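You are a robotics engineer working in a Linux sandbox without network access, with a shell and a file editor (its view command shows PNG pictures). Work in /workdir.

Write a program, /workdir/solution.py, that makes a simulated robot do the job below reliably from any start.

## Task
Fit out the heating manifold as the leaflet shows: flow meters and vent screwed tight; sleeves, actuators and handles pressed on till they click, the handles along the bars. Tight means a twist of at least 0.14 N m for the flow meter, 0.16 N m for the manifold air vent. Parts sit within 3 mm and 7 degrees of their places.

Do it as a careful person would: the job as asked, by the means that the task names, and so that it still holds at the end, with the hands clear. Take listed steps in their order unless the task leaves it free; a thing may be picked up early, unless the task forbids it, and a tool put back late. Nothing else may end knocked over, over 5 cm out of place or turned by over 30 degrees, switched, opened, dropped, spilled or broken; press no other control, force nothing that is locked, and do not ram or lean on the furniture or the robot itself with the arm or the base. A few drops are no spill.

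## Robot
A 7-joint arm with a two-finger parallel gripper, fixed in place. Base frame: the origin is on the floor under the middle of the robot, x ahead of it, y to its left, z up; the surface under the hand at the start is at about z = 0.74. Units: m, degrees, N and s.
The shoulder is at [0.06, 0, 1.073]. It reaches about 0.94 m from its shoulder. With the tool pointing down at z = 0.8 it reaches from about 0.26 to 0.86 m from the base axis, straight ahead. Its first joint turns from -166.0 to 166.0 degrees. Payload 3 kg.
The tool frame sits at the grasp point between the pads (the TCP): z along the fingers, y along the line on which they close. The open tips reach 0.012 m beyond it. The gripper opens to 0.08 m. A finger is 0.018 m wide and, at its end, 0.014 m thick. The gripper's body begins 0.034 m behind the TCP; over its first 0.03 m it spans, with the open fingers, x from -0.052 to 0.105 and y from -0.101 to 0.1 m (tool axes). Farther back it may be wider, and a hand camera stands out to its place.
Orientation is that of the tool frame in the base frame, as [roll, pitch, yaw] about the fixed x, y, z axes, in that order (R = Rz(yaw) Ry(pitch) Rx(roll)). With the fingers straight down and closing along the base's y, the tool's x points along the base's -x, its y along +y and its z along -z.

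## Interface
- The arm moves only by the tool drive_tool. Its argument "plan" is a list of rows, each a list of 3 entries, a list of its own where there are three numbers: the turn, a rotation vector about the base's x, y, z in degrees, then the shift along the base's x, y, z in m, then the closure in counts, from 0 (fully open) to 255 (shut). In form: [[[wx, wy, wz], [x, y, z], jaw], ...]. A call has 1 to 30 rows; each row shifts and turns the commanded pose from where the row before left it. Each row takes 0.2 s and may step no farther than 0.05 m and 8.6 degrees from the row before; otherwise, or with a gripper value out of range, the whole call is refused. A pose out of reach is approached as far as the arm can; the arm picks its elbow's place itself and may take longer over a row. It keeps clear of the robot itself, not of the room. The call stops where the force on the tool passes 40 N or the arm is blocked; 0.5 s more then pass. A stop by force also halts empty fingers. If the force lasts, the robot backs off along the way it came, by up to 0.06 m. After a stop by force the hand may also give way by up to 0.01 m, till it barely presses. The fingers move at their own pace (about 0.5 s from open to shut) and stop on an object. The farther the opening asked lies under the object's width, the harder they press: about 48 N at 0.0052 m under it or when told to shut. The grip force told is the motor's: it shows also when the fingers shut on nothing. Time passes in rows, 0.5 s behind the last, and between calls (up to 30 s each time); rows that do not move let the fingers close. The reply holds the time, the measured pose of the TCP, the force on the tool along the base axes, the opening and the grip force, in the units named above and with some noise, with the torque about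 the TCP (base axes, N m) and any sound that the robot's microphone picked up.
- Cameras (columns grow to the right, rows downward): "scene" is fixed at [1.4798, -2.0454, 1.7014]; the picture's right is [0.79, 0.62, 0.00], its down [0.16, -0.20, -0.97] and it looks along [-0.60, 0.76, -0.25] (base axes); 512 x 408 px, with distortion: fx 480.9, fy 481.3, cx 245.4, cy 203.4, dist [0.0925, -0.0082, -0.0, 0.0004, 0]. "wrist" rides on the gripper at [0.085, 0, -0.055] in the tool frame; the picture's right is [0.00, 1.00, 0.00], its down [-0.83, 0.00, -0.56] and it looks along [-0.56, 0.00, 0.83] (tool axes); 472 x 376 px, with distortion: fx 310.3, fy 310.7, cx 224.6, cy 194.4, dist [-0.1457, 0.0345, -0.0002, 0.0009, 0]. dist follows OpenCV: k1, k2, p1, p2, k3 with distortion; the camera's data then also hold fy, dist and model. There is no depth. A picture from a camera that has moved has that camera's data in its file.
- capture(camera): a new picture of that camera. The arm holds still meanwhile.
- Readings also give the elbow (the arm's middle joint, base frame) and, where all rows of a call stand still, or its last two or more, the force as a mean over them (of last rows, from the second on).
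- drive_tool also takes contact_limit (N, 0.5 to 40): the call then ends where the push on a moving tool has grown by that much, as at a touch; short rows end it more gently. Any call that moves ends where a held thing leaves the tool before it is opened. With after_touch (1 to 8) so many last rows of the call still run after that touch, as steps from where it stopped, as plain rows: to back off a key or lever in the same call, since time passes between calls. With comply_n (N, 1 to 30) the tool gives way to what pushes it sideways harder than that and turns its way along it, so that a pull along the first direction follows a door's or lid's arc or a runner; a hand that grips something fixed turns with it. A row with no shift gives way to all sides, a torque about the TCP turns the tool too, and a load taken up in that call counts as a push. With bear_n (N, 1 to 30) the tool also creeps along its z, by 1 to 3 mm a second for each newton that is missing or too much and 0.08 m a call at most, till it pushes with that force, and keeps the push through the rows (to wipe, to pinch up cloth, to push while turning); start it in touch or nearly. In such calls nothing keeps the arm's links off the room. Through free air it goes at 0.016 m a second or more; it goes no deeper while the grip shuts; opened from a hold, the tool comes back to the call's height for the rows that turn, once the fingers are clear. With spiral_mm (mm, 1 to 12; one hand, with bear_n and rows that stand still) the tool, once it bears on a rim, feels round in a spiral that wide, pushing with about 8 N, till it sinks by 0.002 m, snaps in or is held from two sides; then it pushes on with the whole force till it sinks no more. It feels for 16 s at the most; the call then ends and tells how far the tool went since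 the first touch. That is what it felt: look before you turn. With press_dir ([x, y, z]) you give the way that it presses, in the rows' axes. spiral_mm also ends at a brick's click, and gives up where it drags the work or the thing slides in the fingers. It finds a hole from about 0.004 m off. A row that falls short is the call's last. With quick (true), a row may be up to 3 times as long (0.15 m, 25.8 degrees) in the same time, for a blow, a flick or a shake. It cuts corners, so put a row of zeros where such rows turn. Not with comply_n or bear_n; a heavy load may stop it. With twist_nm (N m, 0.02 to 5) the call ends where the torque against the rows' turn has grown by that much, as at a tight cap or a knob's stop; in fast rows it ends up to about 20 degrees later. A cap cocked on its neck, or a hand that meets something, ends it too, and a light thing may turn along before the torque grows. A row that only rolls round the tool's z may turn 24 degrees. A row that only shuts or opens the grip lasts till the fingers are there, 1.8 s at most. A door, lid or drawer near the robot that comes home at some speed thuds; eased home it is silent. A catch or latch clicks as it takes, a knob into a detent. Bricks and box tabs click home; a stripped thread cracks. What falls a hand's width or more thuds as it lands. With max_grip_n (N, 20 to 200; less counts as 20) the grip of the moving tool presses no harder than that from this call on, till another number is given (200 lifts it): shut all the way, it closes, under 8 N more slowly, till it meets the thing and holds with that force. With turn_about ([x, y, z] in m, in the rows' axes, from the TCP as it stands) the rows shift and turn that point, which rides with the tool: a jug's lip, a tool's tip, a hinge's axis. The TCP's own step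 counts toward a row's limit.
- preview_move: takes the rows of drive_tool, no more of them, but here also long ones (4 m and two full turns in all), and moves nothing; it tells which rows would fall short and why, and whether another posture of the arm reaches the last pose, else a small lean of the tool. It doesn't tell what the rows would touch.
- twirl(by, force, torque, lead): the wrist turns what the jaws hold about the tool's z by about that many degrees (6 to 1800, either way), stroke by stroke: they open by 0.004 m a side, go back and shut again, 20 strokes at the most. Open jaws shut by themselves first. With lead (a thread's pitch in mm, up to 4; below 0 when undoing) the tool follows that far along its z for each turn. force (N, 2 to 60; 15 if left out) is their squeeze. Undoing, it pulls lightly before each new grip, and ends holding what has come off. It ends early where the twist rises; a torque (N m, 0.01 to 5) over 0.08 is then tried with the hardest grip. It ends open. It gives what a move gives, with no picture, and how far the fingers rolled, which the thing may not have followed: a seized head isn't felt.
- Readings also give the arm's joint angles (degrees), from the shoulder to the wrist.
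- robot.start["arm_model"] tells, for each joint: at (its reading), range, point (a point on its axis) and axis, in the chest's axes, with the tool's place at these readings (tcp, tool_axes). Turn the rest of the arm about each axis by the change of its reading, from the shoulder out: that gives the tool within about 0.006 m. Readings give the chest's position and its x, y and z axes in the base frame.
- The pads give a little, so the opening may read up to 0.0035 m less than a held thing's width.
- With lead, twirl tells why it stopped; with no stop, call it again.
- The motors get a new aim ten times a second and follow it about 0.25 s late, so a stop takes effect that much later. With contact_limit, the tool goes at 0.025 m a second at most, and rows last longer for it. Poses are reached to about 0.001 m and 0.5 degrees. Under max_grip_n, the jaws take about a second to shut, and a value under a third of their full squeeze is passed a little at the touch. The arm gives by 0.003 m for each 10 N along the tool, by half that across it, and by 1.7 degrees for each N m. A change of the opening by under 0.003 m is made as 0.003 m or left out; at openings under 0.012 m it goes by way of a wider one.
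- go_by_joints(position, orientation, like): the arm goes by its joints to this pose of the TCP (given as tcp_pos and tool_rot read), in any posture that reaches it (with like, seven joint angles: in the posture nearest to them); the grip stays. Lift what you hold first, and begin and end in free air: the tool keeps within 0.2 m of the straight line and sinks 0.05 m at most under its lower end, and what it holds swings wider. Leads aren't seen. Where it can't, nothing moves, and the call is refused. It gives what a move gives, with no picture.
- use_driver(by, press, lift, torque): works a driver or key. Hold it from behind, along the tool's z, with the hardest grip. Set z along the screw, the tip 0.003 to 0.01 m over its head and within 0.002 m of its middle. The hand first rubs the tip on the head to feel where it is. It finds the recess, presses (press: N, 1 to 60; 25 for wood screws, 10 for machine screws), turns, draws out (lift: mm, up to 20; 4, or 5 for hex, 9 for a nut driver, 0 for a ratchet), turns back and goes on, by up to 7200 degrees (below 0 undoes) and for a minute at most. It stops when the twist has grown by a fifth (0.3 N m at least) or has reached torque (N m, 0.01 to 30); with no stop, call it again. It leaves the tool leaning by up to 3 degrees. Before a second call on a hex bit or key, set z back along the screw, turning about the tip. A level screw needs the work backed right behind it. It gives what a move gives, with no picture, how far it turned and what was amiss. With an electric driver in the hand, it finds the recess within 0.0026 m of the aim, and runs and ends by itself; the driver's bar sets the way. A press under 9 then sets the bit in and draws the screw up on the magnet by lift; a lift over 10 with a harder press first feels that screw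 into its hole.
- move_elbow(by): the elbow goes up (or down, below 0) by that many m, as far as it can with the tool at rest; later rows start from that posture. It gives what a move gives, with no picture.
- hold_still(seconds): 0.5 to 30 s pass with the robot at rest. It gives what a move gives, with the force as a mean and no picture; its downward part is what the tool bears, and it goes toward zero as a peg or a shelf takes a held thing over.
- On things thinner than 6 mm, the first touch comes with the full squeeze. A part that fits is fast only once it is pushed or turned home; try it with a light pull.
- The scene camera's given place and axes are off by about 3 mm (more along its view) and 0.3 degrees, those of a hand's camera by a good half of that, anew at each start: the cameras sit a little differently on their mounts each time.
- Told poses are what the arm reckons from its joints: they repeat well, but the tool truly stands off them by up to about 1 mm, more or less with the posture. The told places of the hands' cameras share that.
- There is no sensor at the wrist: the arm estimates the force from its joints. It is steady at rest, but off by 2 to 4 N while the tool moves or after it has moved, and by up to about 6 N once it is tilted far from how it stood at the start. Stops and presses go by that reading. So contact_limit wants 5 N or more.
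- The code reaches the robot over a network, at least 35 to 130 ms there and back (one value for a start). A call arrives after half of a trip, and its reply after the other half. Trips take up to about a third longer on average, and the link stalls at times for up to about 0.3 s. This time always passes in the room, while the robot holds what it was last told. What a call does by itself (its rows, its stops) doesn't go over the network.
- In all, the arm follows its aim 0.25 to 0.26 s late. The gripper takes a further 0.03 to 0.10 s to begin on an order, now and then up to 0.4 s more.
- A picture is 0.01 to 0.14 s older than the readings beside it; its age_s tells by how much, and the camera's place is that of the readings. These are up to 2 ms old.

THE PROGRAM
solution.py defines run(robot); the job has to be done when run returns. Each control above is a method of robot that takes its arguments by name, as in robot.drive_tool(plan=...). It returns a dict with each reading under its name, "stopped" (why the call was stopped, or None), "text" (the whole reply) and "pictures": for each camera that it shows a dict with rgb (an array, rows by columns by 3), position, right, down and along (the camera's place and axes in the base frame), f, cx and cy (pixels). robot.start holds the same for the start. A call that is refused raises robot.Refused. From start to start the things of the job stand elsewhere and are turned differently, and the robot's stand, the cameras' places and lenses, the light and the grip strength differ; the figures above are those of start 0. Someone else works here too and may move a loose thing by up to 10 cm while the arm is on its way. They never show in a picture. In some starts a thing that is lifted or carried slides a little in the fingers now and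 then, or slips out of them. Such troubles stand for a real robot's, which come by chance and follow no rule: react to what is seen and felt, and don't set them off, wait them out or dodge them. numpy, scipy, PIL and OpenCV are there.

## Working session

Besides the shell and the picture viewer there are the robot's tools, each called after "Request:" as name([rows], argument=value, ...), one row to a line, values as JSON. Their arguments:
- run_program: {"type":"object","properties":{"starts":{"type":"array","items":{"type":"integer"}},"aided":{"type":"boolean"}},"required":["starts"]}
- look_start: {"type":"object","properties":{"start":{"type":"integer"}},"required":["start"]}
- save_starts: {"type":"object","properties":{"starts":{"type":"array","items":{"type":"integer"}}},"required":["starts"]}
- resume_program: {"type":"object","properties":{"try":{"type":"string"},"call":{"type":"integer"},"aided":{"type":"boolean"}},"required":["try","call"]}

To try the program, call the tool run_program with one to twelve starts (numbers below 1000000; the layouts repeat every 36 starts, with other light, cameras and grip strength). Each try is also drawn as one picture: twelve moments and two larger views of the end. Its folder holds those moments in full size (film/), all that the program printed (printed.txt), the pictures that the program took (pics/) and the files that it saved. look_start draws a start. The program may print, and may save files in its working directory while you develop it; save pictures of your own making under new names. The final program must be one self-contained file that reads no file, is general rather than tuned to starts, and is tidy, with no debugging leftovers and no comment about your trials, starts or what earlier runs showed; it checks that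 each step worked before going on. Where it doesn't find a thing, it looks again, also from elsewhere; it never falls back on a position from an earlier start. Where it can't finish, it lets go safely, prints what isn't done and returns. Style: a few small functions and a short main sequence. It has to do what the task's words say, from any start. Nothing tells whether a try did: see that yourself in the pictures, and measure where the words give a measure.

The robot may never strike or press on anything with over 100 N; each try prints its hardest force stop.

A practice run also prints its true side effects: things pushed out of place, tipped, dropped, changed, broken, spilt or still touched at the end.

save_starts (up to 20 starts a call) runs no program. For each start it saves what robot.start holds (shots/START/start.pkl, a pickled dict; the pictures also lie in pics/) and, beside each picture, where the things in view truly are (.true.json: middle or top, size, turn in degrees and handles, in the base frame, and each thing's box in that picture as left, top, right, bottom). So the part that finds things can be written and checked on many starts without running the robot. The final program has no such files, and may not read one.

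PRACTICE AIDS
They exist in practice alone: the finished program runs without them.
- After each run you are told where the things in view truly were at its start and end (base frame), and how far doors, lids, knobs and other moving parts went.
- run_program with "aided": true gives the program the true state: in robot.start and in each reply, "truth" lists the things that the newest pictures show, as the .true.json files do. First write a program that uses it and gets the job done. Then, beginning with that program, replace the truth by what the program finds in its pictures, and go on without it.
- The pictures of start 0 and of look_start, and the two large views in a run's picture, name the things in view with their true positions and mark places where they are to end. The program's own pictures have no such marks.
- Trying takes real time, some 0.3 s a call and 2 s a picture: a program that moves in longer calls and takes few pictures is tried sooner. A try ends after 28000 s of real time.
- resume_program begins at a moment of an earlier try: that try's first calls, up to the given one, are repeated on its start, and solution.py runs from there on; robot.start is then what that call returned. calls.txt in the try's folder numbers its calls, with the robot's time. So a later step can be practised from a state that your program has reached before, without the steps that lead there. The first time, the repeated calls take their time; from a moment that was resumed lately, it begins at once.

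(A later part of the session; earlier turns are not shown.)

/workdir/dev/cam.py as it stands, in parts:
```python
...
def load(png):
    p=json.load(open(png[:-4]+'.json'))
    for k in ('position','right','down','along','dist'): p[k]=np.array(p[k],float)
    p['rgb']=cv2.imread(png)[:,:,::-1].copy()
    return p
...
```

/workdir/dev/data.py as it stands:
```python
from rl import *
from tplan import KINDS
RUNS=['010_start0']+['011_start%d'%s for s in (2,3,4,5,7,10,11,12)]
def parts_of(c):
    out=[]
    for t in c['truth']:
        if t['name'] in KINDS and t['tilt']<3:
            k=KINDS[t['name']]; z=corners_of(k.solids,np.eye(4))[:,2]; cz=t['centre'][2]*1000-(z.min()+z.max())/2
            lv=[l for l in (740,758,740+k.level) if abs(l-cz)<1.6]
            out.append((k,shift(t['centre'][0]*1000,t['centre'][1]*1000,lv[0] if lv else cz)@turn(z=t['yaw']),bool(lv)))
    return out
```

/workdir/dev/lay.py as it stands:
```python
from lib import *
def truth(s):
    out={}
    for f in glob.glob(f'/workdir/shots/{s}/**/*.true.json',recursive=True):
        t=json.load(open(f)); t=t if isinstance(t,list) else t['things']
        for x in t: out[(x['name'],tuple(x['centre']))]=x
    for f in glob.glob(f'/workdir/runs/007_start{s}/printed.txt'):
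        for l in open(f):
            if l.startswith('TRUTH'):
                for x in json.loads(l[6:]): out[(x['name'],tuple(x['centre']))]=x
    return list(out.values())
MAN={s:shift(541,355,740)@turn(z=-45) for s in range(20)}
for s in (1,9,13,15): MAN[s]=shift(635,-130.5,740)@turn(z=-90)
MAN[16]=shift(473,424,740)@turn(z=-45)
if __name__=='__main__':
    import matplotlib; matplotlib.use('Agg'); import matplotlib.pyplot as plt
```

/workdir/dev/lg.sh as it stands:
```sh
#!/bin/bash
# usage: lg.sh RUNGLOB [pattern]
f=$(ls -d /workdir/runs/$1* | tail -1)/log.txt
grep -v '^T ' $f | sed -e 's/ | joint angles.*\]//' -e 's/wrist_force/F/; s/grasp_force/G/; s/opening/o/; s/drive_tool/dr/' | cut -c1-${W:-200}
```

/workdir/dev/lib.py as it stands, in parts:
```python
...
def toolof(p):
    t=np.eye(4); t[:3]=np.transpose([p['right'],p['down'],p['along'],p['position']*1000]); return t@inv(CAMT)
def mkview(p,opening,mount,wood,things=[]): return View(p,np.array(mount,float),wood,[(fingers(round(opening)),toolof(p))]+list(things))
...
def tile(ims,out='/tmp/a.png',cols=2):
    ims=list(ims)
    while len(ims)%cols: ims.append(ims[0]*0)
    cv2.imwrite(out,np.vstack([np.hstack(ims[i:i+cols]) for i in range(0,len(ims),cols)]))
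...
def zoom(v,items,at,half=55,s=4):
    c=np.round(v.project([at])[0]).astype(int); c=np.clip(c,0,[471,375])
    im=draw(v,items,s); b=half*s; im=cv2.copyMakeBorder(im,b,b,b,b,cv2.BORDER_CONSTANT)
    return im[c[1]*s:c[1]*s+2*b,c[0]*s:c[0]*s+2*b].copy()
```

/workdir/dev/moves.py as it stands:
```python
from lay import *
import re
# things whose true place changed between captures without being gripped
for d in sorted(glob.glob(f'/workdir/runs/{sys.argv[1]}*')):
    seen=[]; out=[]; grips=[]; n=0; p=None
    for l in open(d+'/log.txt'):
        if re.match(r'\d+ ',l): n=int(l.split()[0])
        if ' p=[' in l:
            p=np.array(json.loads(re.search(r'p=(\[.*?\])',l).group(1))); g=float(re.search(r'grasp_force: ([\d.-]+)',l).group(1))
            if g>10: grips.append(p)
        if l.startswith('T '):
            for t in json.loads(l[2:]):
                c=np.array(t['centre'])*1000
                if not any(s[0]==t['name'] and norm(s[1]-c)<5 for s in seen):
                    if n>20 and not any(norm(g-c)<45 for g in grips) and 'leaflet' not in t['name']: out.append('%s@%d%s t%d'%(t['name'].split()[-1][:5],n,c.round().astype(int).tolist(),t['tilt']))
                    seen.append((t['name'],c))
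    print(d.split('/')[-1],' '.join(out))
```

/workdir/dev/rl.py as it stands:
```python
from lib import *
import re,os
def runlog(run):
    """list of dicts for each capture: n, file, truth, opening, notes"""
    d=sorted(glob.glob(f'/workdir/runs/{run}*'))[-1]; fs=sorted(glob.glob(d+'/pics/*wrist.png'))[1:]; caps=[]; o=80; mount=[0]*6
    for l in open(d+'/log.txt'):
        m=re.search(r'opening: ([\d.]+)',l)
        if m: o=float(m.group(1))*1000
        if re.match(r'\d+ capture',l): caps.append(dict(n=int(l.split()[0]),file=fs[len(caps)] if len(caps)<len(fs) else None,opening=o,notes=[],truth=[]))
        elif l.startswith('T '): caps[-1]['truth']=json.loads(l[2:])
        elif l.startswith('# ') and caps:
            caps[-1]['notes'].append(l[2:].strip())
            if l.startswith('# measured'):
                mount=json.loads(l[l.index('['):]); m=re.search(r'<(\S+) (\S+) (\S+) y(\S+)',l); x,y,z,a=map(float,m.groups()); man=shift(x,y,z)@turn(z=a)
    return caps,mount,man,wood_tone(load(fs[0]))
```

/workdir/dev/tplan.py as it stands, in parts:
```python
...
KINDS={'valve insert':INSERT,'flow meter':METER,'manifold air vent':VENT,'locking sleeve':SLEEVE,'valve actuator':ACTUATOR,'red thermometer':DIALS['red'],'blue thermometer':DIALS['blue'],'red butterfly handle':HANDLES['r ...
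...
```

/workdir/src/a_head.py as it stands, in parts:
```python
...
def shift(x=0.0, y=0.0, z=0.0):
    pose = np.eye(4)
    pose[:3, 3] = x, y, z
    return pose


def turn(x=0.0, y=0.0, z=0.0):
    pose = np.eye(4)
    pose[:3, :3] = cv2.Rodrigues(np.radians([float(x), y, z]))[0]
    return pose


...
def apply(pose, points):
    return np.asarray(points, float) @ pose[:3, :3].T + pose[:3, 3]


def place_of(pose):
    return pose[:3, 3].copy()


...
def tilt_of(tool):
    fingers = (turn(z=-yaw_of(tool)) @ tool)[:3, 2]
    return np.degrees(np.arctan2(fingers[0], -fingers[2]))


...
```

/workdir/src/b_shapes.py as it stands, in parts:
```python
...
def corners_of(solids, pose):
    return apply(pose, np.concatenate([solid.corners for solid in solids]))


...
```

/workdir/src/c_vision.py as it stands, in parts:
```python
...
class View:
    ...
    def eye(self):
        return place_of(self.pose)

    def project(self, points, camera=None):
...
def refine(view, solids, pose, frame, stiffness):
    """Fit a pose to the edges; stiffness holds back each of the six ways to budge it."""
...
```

View /workdir/start0/pics/000_scene.png

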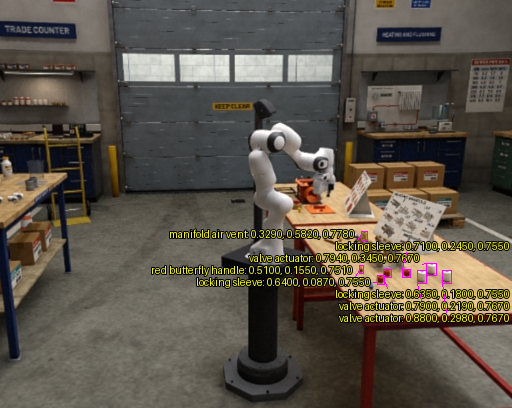

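```bash
cd /workdir && cat > dev/t5.py <<'EOF'
from data import *
import pickle
# gather all held pictures with truth
out=[]
for run in RUNS:
    caps,mount,man,wood=runlog(run)
    for c in caps:
        if any(n.startswith('held') for n in c['notes']) and c['file']:
            p=load(c['file']); tool=toolof(p)
            ts=[t for t in c['truth'] if t['name'] in KINDS and norm(np.array(t['centre'])*1000-place_of(tool))<45]
            if not ts: continue
            t=min(ts,key=lambda t:norm(np.array(t['centre'])*1000-place_of(tool)))
            out.append(dict(run=run,n=c['n'],file=c['file'],opening=c['opening'],mount=mount,man=man,wood=wood,t=t,tilt=tilt_of(tool)))
pickle.dump(out,open('/tmp/held.pkl','wb'))
import collections
print(collections.Counter((o['t']['name'],round(o['tilt']/10)*10) for o in out))
ims=[]
seen=collections.Counter()
for o in out:
    key=o['t']['name'].split()[-1]
    seen[key]+=1
    if seen[key] in (1,4) :
        im=cv2.imread(o['file']); ims.append(cv2.resize(im[60:300,105:345],None,fx=1.5,fy=1.5,interpolation=cv2.INTER_CUBIC))
tile(ims,cols=4)
print(out[0]['t'])
EOF
cd dev && python3 t5.py
```

```text
Counter({('valve insert', 0): 24, ('valve actuator', 0): 19, ('blue thermometer', 0): 8, ('red thermometer', 0): 8, ('blue butterfly handle', 0): 8, ('red butterfly handle', 0): 5, ('valve actuator', 20): 5, ('flow meter', 0): 3, ('locking sleeve', 0): 3, ('valve actuator', 40): 2, ('valve actuator', 10): 2, ('manifold air vent', 0): 1, ('red butterfly handle', -10): 1, ('red butterfly handle', -50): 1, ('valve actuator', 30): 1})
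{'name': 'valve insert', 'centre': [0.617, 0.354, 0.89], 'size': [0.024, 0.02, 0.036], 'yaw': 75.0, 'tilt': 0, 'foot_top_z': [0.872, 0.908]}
```

View /tmp/a.png

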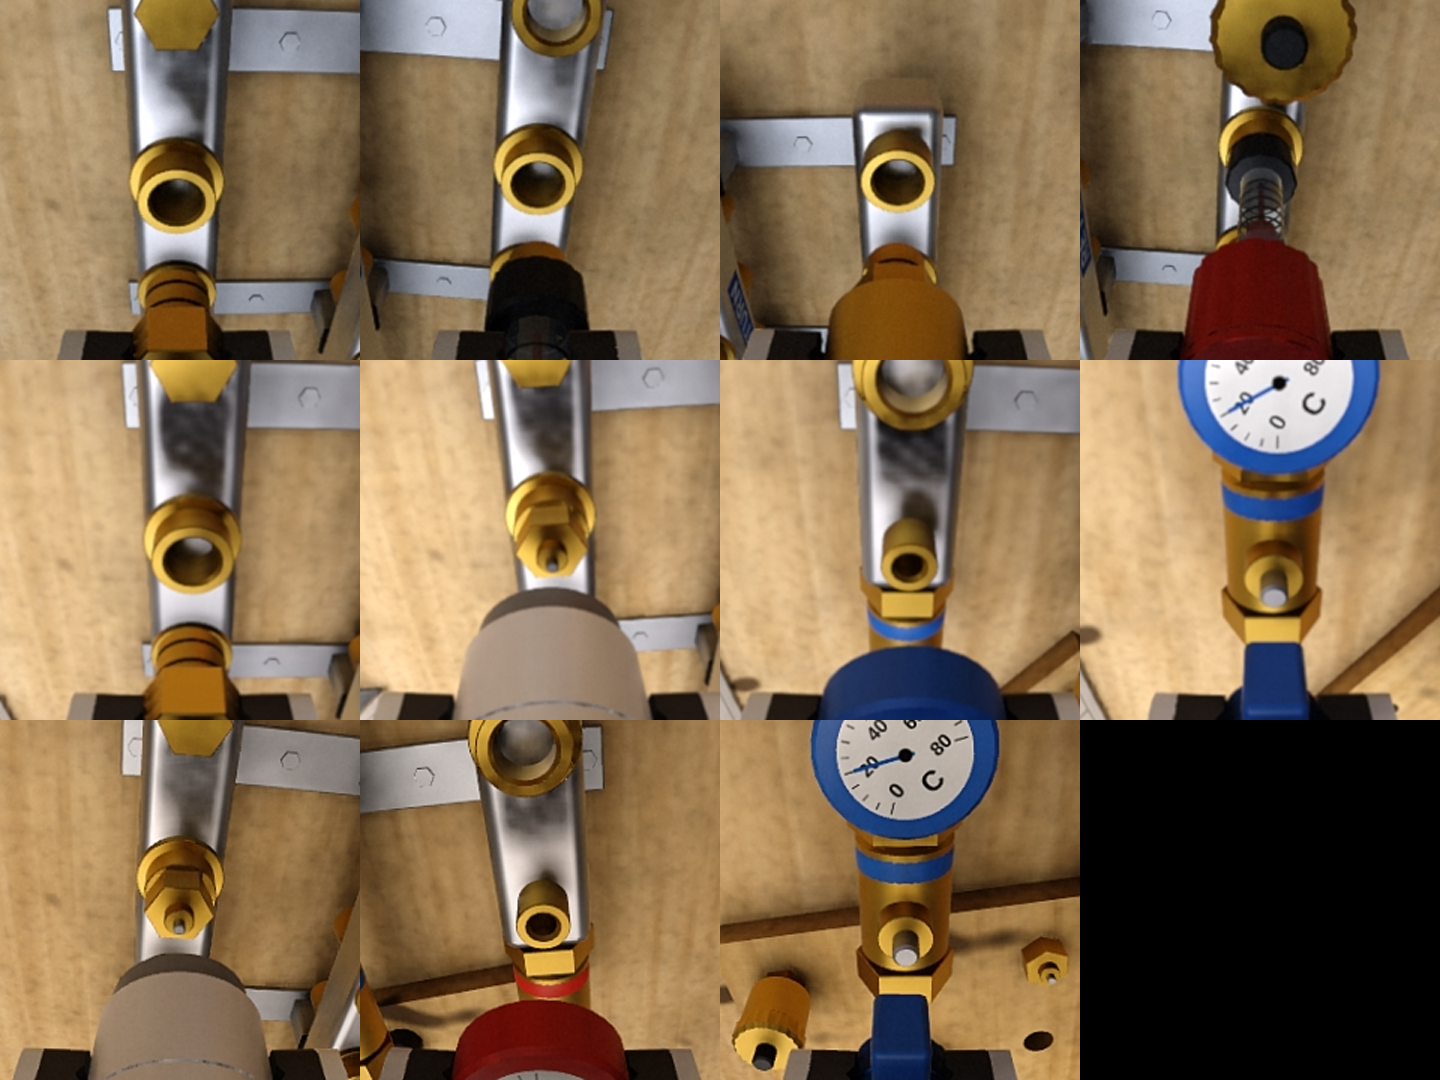

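```bash
cd /workdir/dev && cat > t6.py <<'EOF'
from data import *
import pickle,collections
out=pickle.load(open('/tmp/held.pkl','rb'))
ims=[];seen=collections.Counter()
for o in out:
    key=o['t']['name'].split()[-1]
    seen[key]+=1
    if seen[key] in (1,4) or (abs(o['tilt'])>35):
        im=cv2.imread(o['file']); ims.append(cv2.resize(im[196:376,135:315],None,fx=2,fy=2,interpolation=cv2.INTER_CUBIC))
tile(ims,cols=4)
EOF
python3 t6.py
```

```text
(no output)
```

View /tmp/a.png

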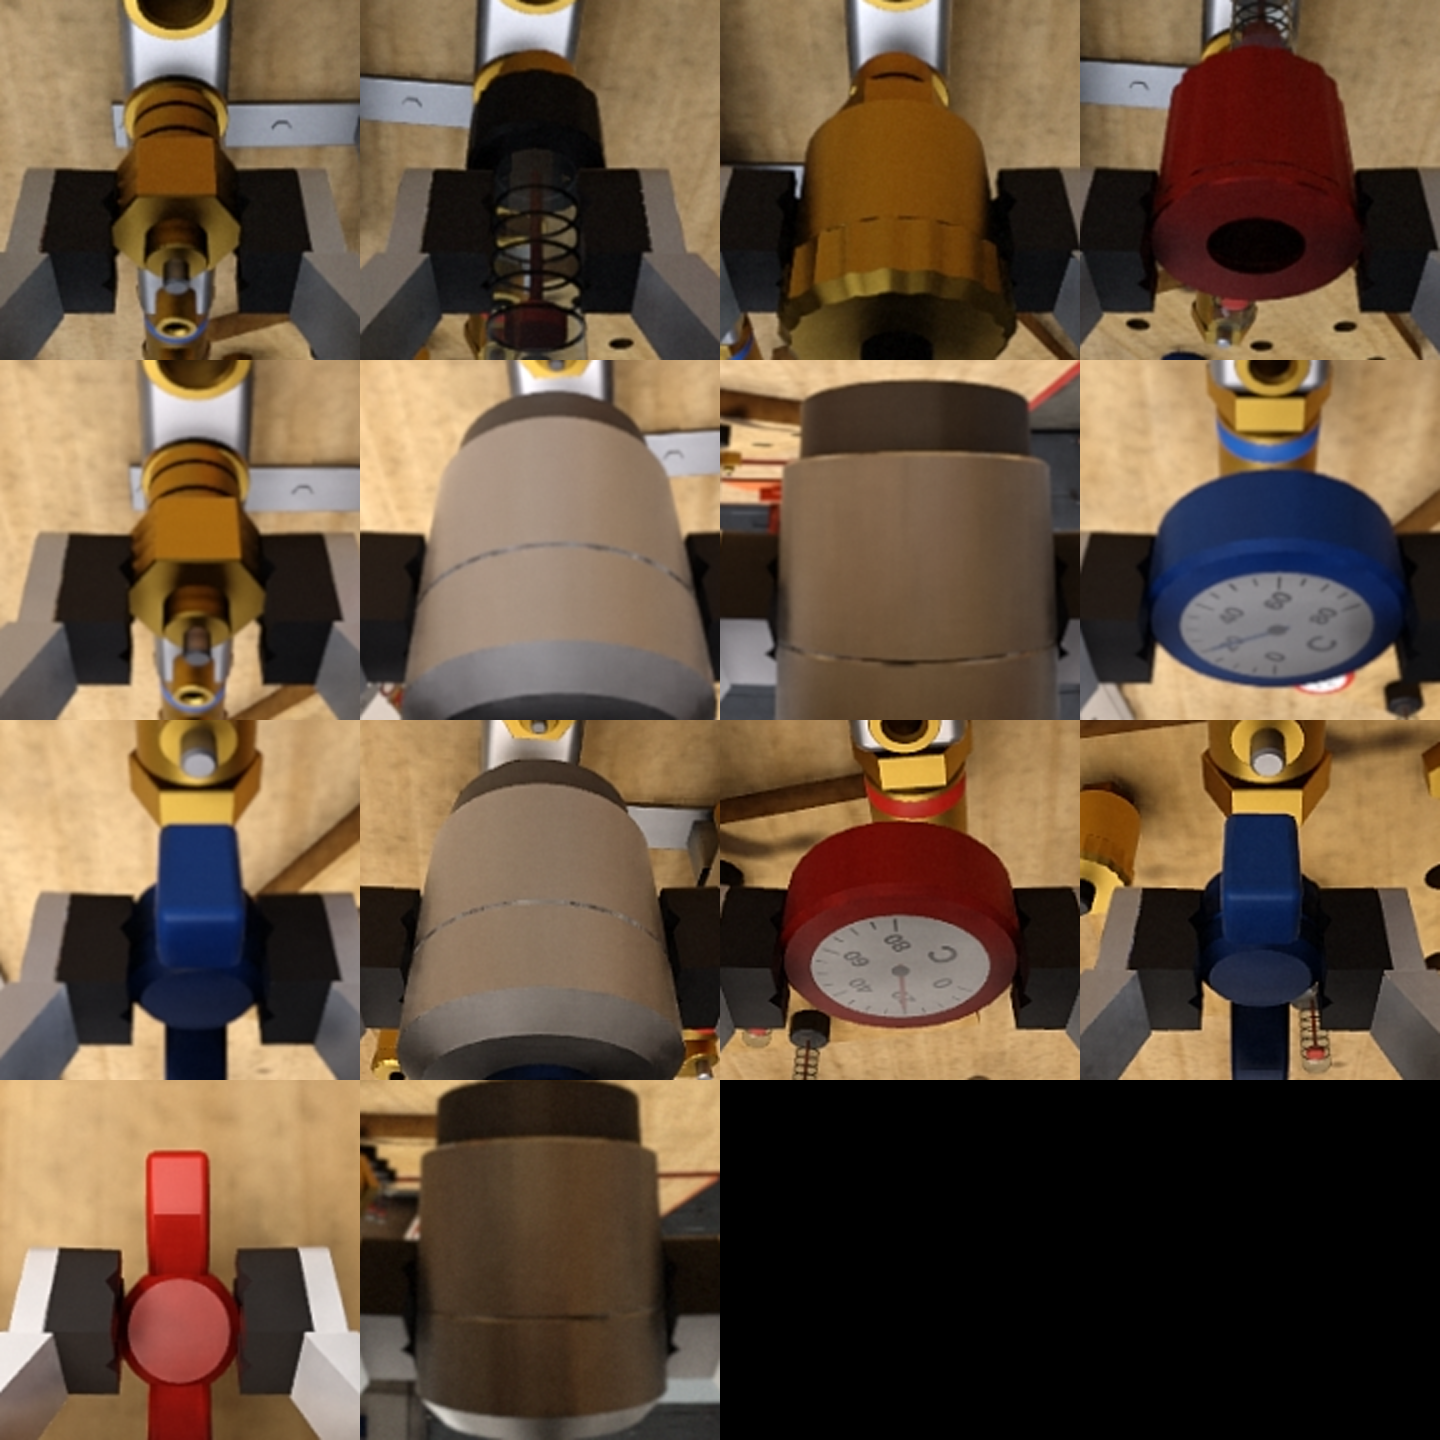

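```bash
cd /workdir && for r in 011_start11 012_start47; do echo == $r; W=230 dev/lg.sh $r | grep -n -B4 -A4 'left the tool' | head -60; cat runs/$r/printed.txt | head -20; done; cd dev; python3 slides.py 011; python3 slides.py 010
```

```text
== 011_start11
914-242 dr {'plan': 2} t=394.9 p=[414.6, 227.0, 813.2] r=[179.9, 0.1, -100.2] F: [-0.1, -0.7, 1.3] | o: 0.0589 | G: 0.0
915-243 dr {'plan': 1} t=395.7 p=[415.1, 227.5, 813.3] r=[-179.6, -0.2, -99.7] F: [0.8, -1.1, 0.8] | o: 0.0589 | G: 0.2
916-244 dr {'plan': 10, 'contact_limit': 7} t=398.3 p=[415.2, 228.0, 774.3] r=[179.9, 0.0, -100.0] F: [0.1, -0.4, 0.6] | o: 0.0589 | G: 0.1
917-245 dr {'plan': 1, 'max_grip_n': 45} t=399.7 p=[415.2, 228.0, 773.8] r=[179.9, 0.0, -100.0] F: [0.5, -0.7, 0.4] | mean force: [0.39, -0.69, 0.29] | o: 0.041 | G: 43.7
918:246 dr {'plan': 5} t=401.1 p=[414.4, 227.9, 889.7] r=[179.8, -0.2, -100.1] F: [0.2, -0.4, 0.0] | o: 0.0 | G: 33.3 | stopped in row 4: the held thing left the tool; the commanded pose is now the measured one
919:# MISHAP stopped in row 4: the held thing left the tool; the commanded pose is now the measured one
920-247 capture
921-248 dr {'plan': 1} t=401.9 p=[414.4, 228.0, 889.7] r=[179.8, -0.2, -100.0] F: [0.2, -0.4, 0.0] | mean force: [0.2, -0.37, 0.03] | o: 0.0109 | G: 0.0
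922-249 dr {'plan': 2} t=402.9 p=[414.4, 227.7, 969.8] r=[179.9, -0.1, -100.0] F: [-0.3, -0.4, 0.7] | o: 0.0109 | G: 0.1
923-250 dr {'plan': 12} t=406.4 p=[231.2, 626.2, 1064.7] r=[179.9, -34.4, -45.4] F: [-0.1, -1.2, 0.4] | o: 0.08 | G: 0.2
--
1119-321 dr {'plan': 1} t=508.1 p=[555.8, 76.3, 793.8] r=[179.9, 0.0, 168.9] F: [0.0, -0.7, 0.4] | o: 0.0374 | G: 0.1
1120-322 dr {'plan': 11, 'contact_limit': 7} t=510.8 p=[556.3, 76.7, 753.3] r=[-179.8, 0.3, 168.4] F: [0.9, 0.0, 1.0] | o: 0.0374 | G: 0.0
1121-323 dr {'plan': 1, 'max_grip_n': 45} t=511.8 p=[556.3, 76.7, 753.3] r=[-179.8, 0.4, 168.4] F: [0.9, 0.0, 1.1] | mean force: [0.87, 0.04, 1.11] | o: 0.0191 | G: 44.1
1122-324 dr {'plan': 5} t=513.3 p=[555.4, 76.5, 969.9] r=[-179.8, 0.0, 168.4] F: [0.8, -0.6, 1.2] | o: 0.0191 | G: 44.0
1123:325 dr {'plan': 23} t=514.7 p=[528.1, 132.9, 969.4] r=[-179.7, 0.1, -168.8] F: [0.8, -1.6, 1.3] | o: 0.0 | G: 33.9 | heard: thud | stopped in row 5: the held thing left the tool; the commanded pose is now the measured one
1124:# MISHAP stopped in row 5: the held thing left the tool; the commanded pose is now the measured one
1125-326 capture
1126-327 dr {'plan': 1} t=515.7 p=[528.0, 133.3, 969.5] r=[-179.7, 0.0, -168.9] F: [0.8, -1.0, 1.3] | mean force: [0.77, -0.98, 1.31] | o: 0.0109 | G: 0.1
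1127-328 dr {'plan': 1} t=516.5 p=[528.0, 133.3, 969.5] r=[-179.7, 0.0, -168.9] F: [0.8, -1.0, 1.3] | o: 0.0109 | G: 0.0
1128-329 dr {'plan': 20} t=521.5 p=[230.3, 626.5, 1065.9] r=[179.7, -34.3, -44.9] F: [-0.7, -2.2, 0.5] | o: 0.08 | G: 0.1
mishap the valve insert is no longer there
mishap the valve insert is no longer there
mishap no valve insert is to be seen
mishap something is in the way of the actuator
mishap something is in the way of the actuator
mishap stopped in row 4: the held thing left the tool; the commanded pose is now the measured one
mishap stopped in row 5: the held thing left the tool; the commanded pose is now the measured one
mishap the red handle is no longer there
mishap the red handle is no longer there
real 2327 s
== 012_start47
230-# plan actuator 0.80 <760.5 240.9 774.2 y80.0 l180> 0.00 59
231-131 dr {'plan': 2} t=191.7 p=[760.9, 241.2, 814.6] r=[179.9, -0.2, -100.1] F: [0.6, 0.7, 0.3] | o: 0.0589 | G: 0.1
232-132 dr {'plan': 11, 'contact_limit': 7} t=194.4 p=[760.2, 241.5, 774.1] r=[-179.8, 0.2, -100.1] F: [0.2, 2.5, 1.4] | o: 0.0589 | G: 0.1
233-133 dr {'plan': 1, 'max_grip_n': 45} t=195.9 p=[760.3, 241.3, 773.5] r=[-179.8, 0.2, -100.1] F: [-0.2, 2.2, 0.8] | mean force: [-0.21, 2.25, 1.03] | o: 0.0406 | G: 44.8
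234:134 dr {'plan': 5} t=197.4 p=[759.9, 241.0, 953.9] r=[179.7, 0.4, -100.1] F: [0.3, -0.4, 0.1] | o: 0.0 | G: 34.6 | stopped in row 5: the held thing left the tool; the commanded pose is now the measured one
235:# skip stopped in row 5: the held thing left the tool; the commanded pose is now the measured one
236-135 dr {'plan': 1} t=198.7 p=[759.8, 241.1, 970.0] r=[179.7, 0.4, -100.1] F: [0.2, -0.5, 0.3] | o: 0.0794 | G: 0.1
237-# plan blue handle 3.39 <632.1 13.8 754.2 y114.1 l180> 0.00 38
238-136 dr {'plan': 7} t=201.0 p=[631.3, 13.1, 969.6] r=[-179.9, 0.0, -65.7] F: [1.5, 1.1, 1.0] | o: 0.0384 | G: 0.1
239-137 dr {'plan': 4} t=202.4 p=[633.6, 14.9, 820.3] r=[180.0, -0.1, -65.8] F: [1.1, 0.0, 0.5] | o: 0.0384 | G: 0.1
real 724 s
011_start10 inse inse inse actu actu@106[0, 2, -2] t1 actu actu actu ther ther hand hand
011_start11 inse inse actu actu actu actu@233[-2, -1, 1] t1 LEFT@246:actu z890 ther ther hand LEFT@325:hand z969
011_start12 inse inse inse actu actu ther ther hand
011_start2 inse inse actu actu actu ther ther hand hand hand
011_start3 inse inse actu actu actu actu ther ther hand hand
011_start4 inse inse inse actu actu actu actu actu ther ther hand slee slee
011_start5 inse inse inse actu actu actu actu actu ther ther hand hand
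011_start7 inse inse inse actu ther ther hand hand hand
010_start0 inse inse inse mete mete mete vent slee
```

```bash
cd /workdir/dev && python3 moves.py 011; python3 moves.py 012; cat > t7.py <<'EOF'
from data import *
import pickle,collections
out=pickle.load(open('/tmp/held.pkl','rb'))
def tpose(o):
    t=o['t']; k=KINDS[t['name']]; z=corners_of(k.solids,np.eye(4))[:,2]; c=np.array(t['centre'])*1000
    return k,shift(c[0],c[1],c[2]-(z.min()+z.max())/2)@turn(z=t['yaw'])
if __name__=='__main__':
  ims=[];seen=collections.Counter()
  for o in out:
    key=o['t']['name'].split()[-1]
    seen[key]+=1
    if key==sys.argv[1] and seen[key] in eval(sys.argv[2]):
        v=mkview(load(o['file']),o['opening'],o['mount'],o['wood']); k,p=tpose(o); tool=toolof(v.lens)
        p=refine(v,k.solids,p,tool@turn(x=90),(0.5,0.5,0.5,9,9,9)); print(o['run'],o['n'],o['t'],(inv(tool)@p)[:3,3],o['opening'])
        h=int(sys.argv[3]); s=360//h
        v.lens['rgb']=np.uint8(255*(v.lens['rgb']/255)**0.6)
        ims+=[zoom(v,[],apply(p,(0,0,float(sys.argv[4]))),h,s),zoom(v,[(k.solids,p)],apply(p,(0,0,float(sys.argv[4]))),h,s)]
  tile(ims,cols=2)
EOF
python3 t7.py insert '(1,9)' 60 4
```

```text
011_start10 
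011_start11 sleev@247[555, 192, 755] t0 actua@247[513, 206, 769] t167 actua@251[508, 210, 767] t180
011_start12 actua@146[953, 332, 768] t3 actua@147[974, 347, 767] t0
011_start2 
011_start3 
011_start4 inser@58[535, 322, 750] t90
011_start5 
011_start7 handl@289[439, 152, 751] t0
012_start36 meter@76[383, 206, 751] t99 vent@81[409, 234, 756] t88 meter@91[366, 196, 751] t99 therm@97[500, 258, 753] t43 vent@97[354, 259, 756] t88 therm@110[575, -36, 753] t43 handl@110[514, 174, 751] t0 therm@125[569, -47, 753] t43 sleev@125[610, 3, 757] t90 inser@139[295, 405, 758] t0 sleev@145[310, 226, 755] t180
012_start41 inser@63[262, 412, 750] t90 meter@75[341, 321, 751] t99 vent@81[394, 252, 756] t88 therm@105[451, 130, 760] t90 therm@125[511, 188, 754] t180 sleev@125[639, 146, 756] t90 sleev@139[270, 289, 755] t0 actua@153[329, 357, 761] t90 meter@162[371, 400, 751] t99 handl@168[378, 210, 751] t0 inser@188[440, 130, 750] t90 therm@188[482, 121, 754] t180
012_start46 inser@46[217, 336, 750] t90 therm@105[397, 235, 754] t180 therm@105[476, 292, 754] t180 vent@105[379, 313, 756] t88 sleev@110[583, 37, 757] t90 meter@118[304, 324, 751] t99 sleev@124[283, 278, 757] t90 actua@137[336, 341, 761] t90 sleev@137[31, 260, 17] t90 handl@152[407, 89, 750] t90 meter@160[301, 352, 751] t99 inser@165[445, 68, 750] t90 handl@165[387, 65, 750] t90 handl@181[517, 50, 751] t0
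012_start47 inser@66[329, 219, 750] t90 vent@72[402, 245, 756] t88 therm@89[470, 154, 754] t180 vent@89[373, 248, 756] t88 therm@104[518, 178, 754] t180 sleev@104[411, 265, 757] t90 sleev@117[547, 10, 755] t180 sleev@130[464, 738, 17] t90 actua@138[854, 114, 761] t90 handl@152[433, 128, 750] t90 handl@166[433, 71, 750] t90 inser@173[481, 263, 750] t81
010_start0 28 {'name': 'valve insert', 'centre': [0.617, 0.354, 0.89], 'size': [0.024, 0.02, 0.036], 'yaw': 75.0, 'tilt': 0, 'foot_top_z': [0.872, 0.908]} [-0.87  0.34 15.37] 19.400000000000002
011_start4 42 {'name': 'valve insert', 'centre': [0.577, 0.394, 0.891], 'size': [0.024, 0.02, 0.036], 'yaw': 91.0, 'tilt': 2, 'foot_top_z': [0.873, 0.91]} [-0.56  0.53 12.39] 19.5
```

View /tmp/a.png

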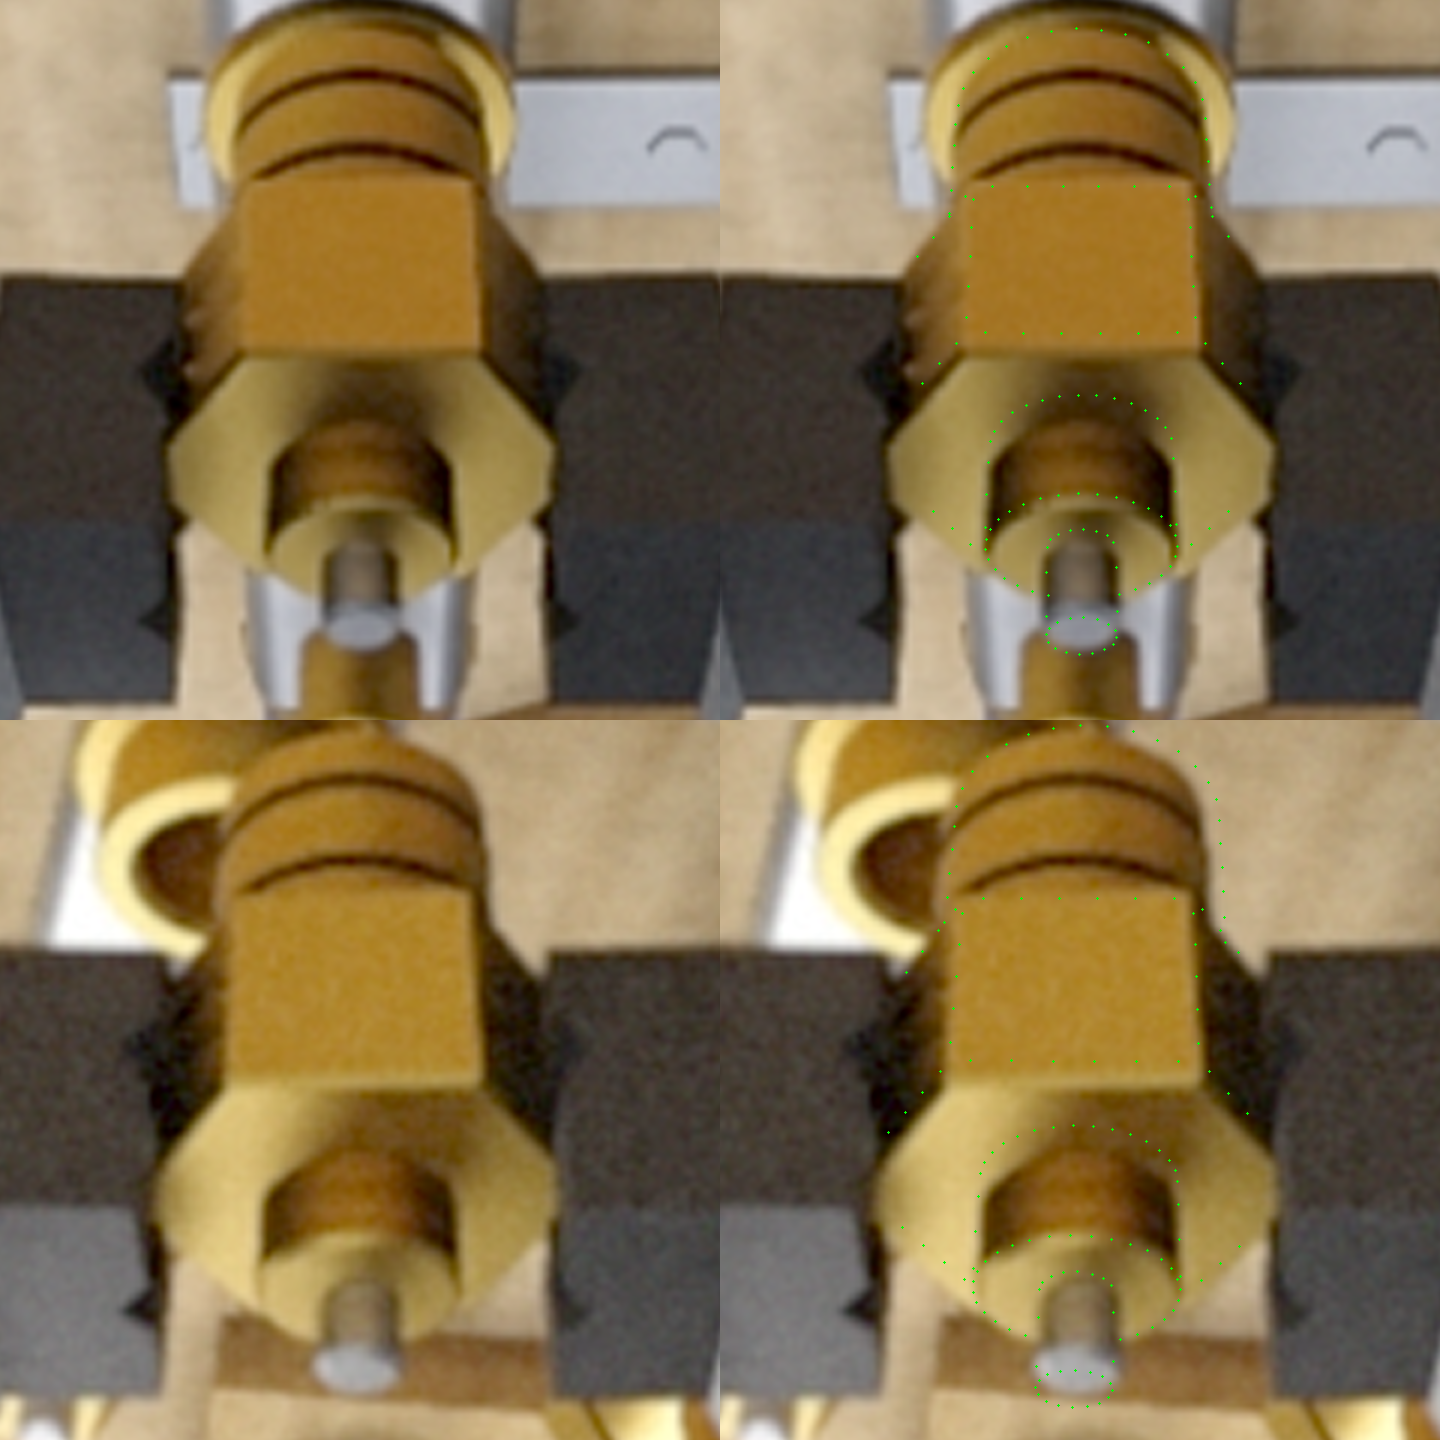

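```bash
cd /workdir/dev && cat > fallen.py <<'EOF'
from data import *
import pickle,collections
def collect():
    out=[]
    for run in ['012_start36','012_start41','012_start46','012_start47','011_start11','011_start4']:
        caps,mount,man,wood=runlog(run)
        for c in caps:
            if not c['file']: continue
            ts=[t for t in c['truth'] if t['name'] in KINDS and t['tilt']>20 and 0.7<t['centre'][2]<0.8]
            if not ts: continue
            p=load(c['file']); v=mkview(p,c['opening'],mount,wood)
            for t in ts:
                q=np.array(t['centre'])*1000; uv=v.project([q])[0]
                if 25<uv[0]<447 and 25<uv[1]<350: out.append(dict(run=run,n=c['n'],file=c['file'],opening=c['opening'],mount=mount,man=man,wood=wood,t=t,d=norm(q-v.eye),uv=uv,truth=c['truth']))
    return out
if __name__=='__main__':
    out=collect(); pickle.dump(out,open('/tmp/fallen.pkl','wb'))
    g=collections.defaultdict(list)
    for o in out: g[o['t']['name'].split()[-1],round(o['t']['tilt']/5)*5].append(o)
    ims=[]
    for k in sorted(g):
        os_=sorted(g[k],key=lambda o:o['d']); print(k,len(os_),[round(o['d']) for o in os_[:6]])
        for o in os_[:2]:
            v=mkview(load(o['file']),o['opening'],o['mount'],o['wood']); h=int(36*310/o['d'])
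            im=cv2.resize(zoom(v,[],np.array(o['t']['centre'])*1000,h,3),(280,280),interpolation=cv2.INTER_AREA); cv2.putText(im,'%s %d'%k,(3,14),0,0.5,(0,255,0)); ims.append(im)
    tile(ims,cols=6)
EOF
python3 fallen.py
```

```text
('actuator', 90) 13 [176, 200, 214, 214, 214, 219]
('actuator', 165) 1 [220]
('actuator', 180) 14 [282, 400, 401, 401, 401, 401]
('handle', 90) 29 [166, 166, 167, 167, 169, 178]
('insert', 90) 59 [160, 161, 172, 172, 173, 186]
('meter', 100) 19 [172, 179, 185, 191, 197, 205]
('sleeve', 90) 11 [140, 166, 178, 179, 190, 192]
('sleeve', 180) 5 [165, 178, 188, 189, 249]
('thermometer', 45) 3 [185, 246, 247]
('thermometer', 90) 3 [168, 170, 195]
('thermometer', 180) 38 [156, 168, 170, 172, 181, 182]
('vent', 90) 21 [166, 180, 194, 195, 205, 206]
```

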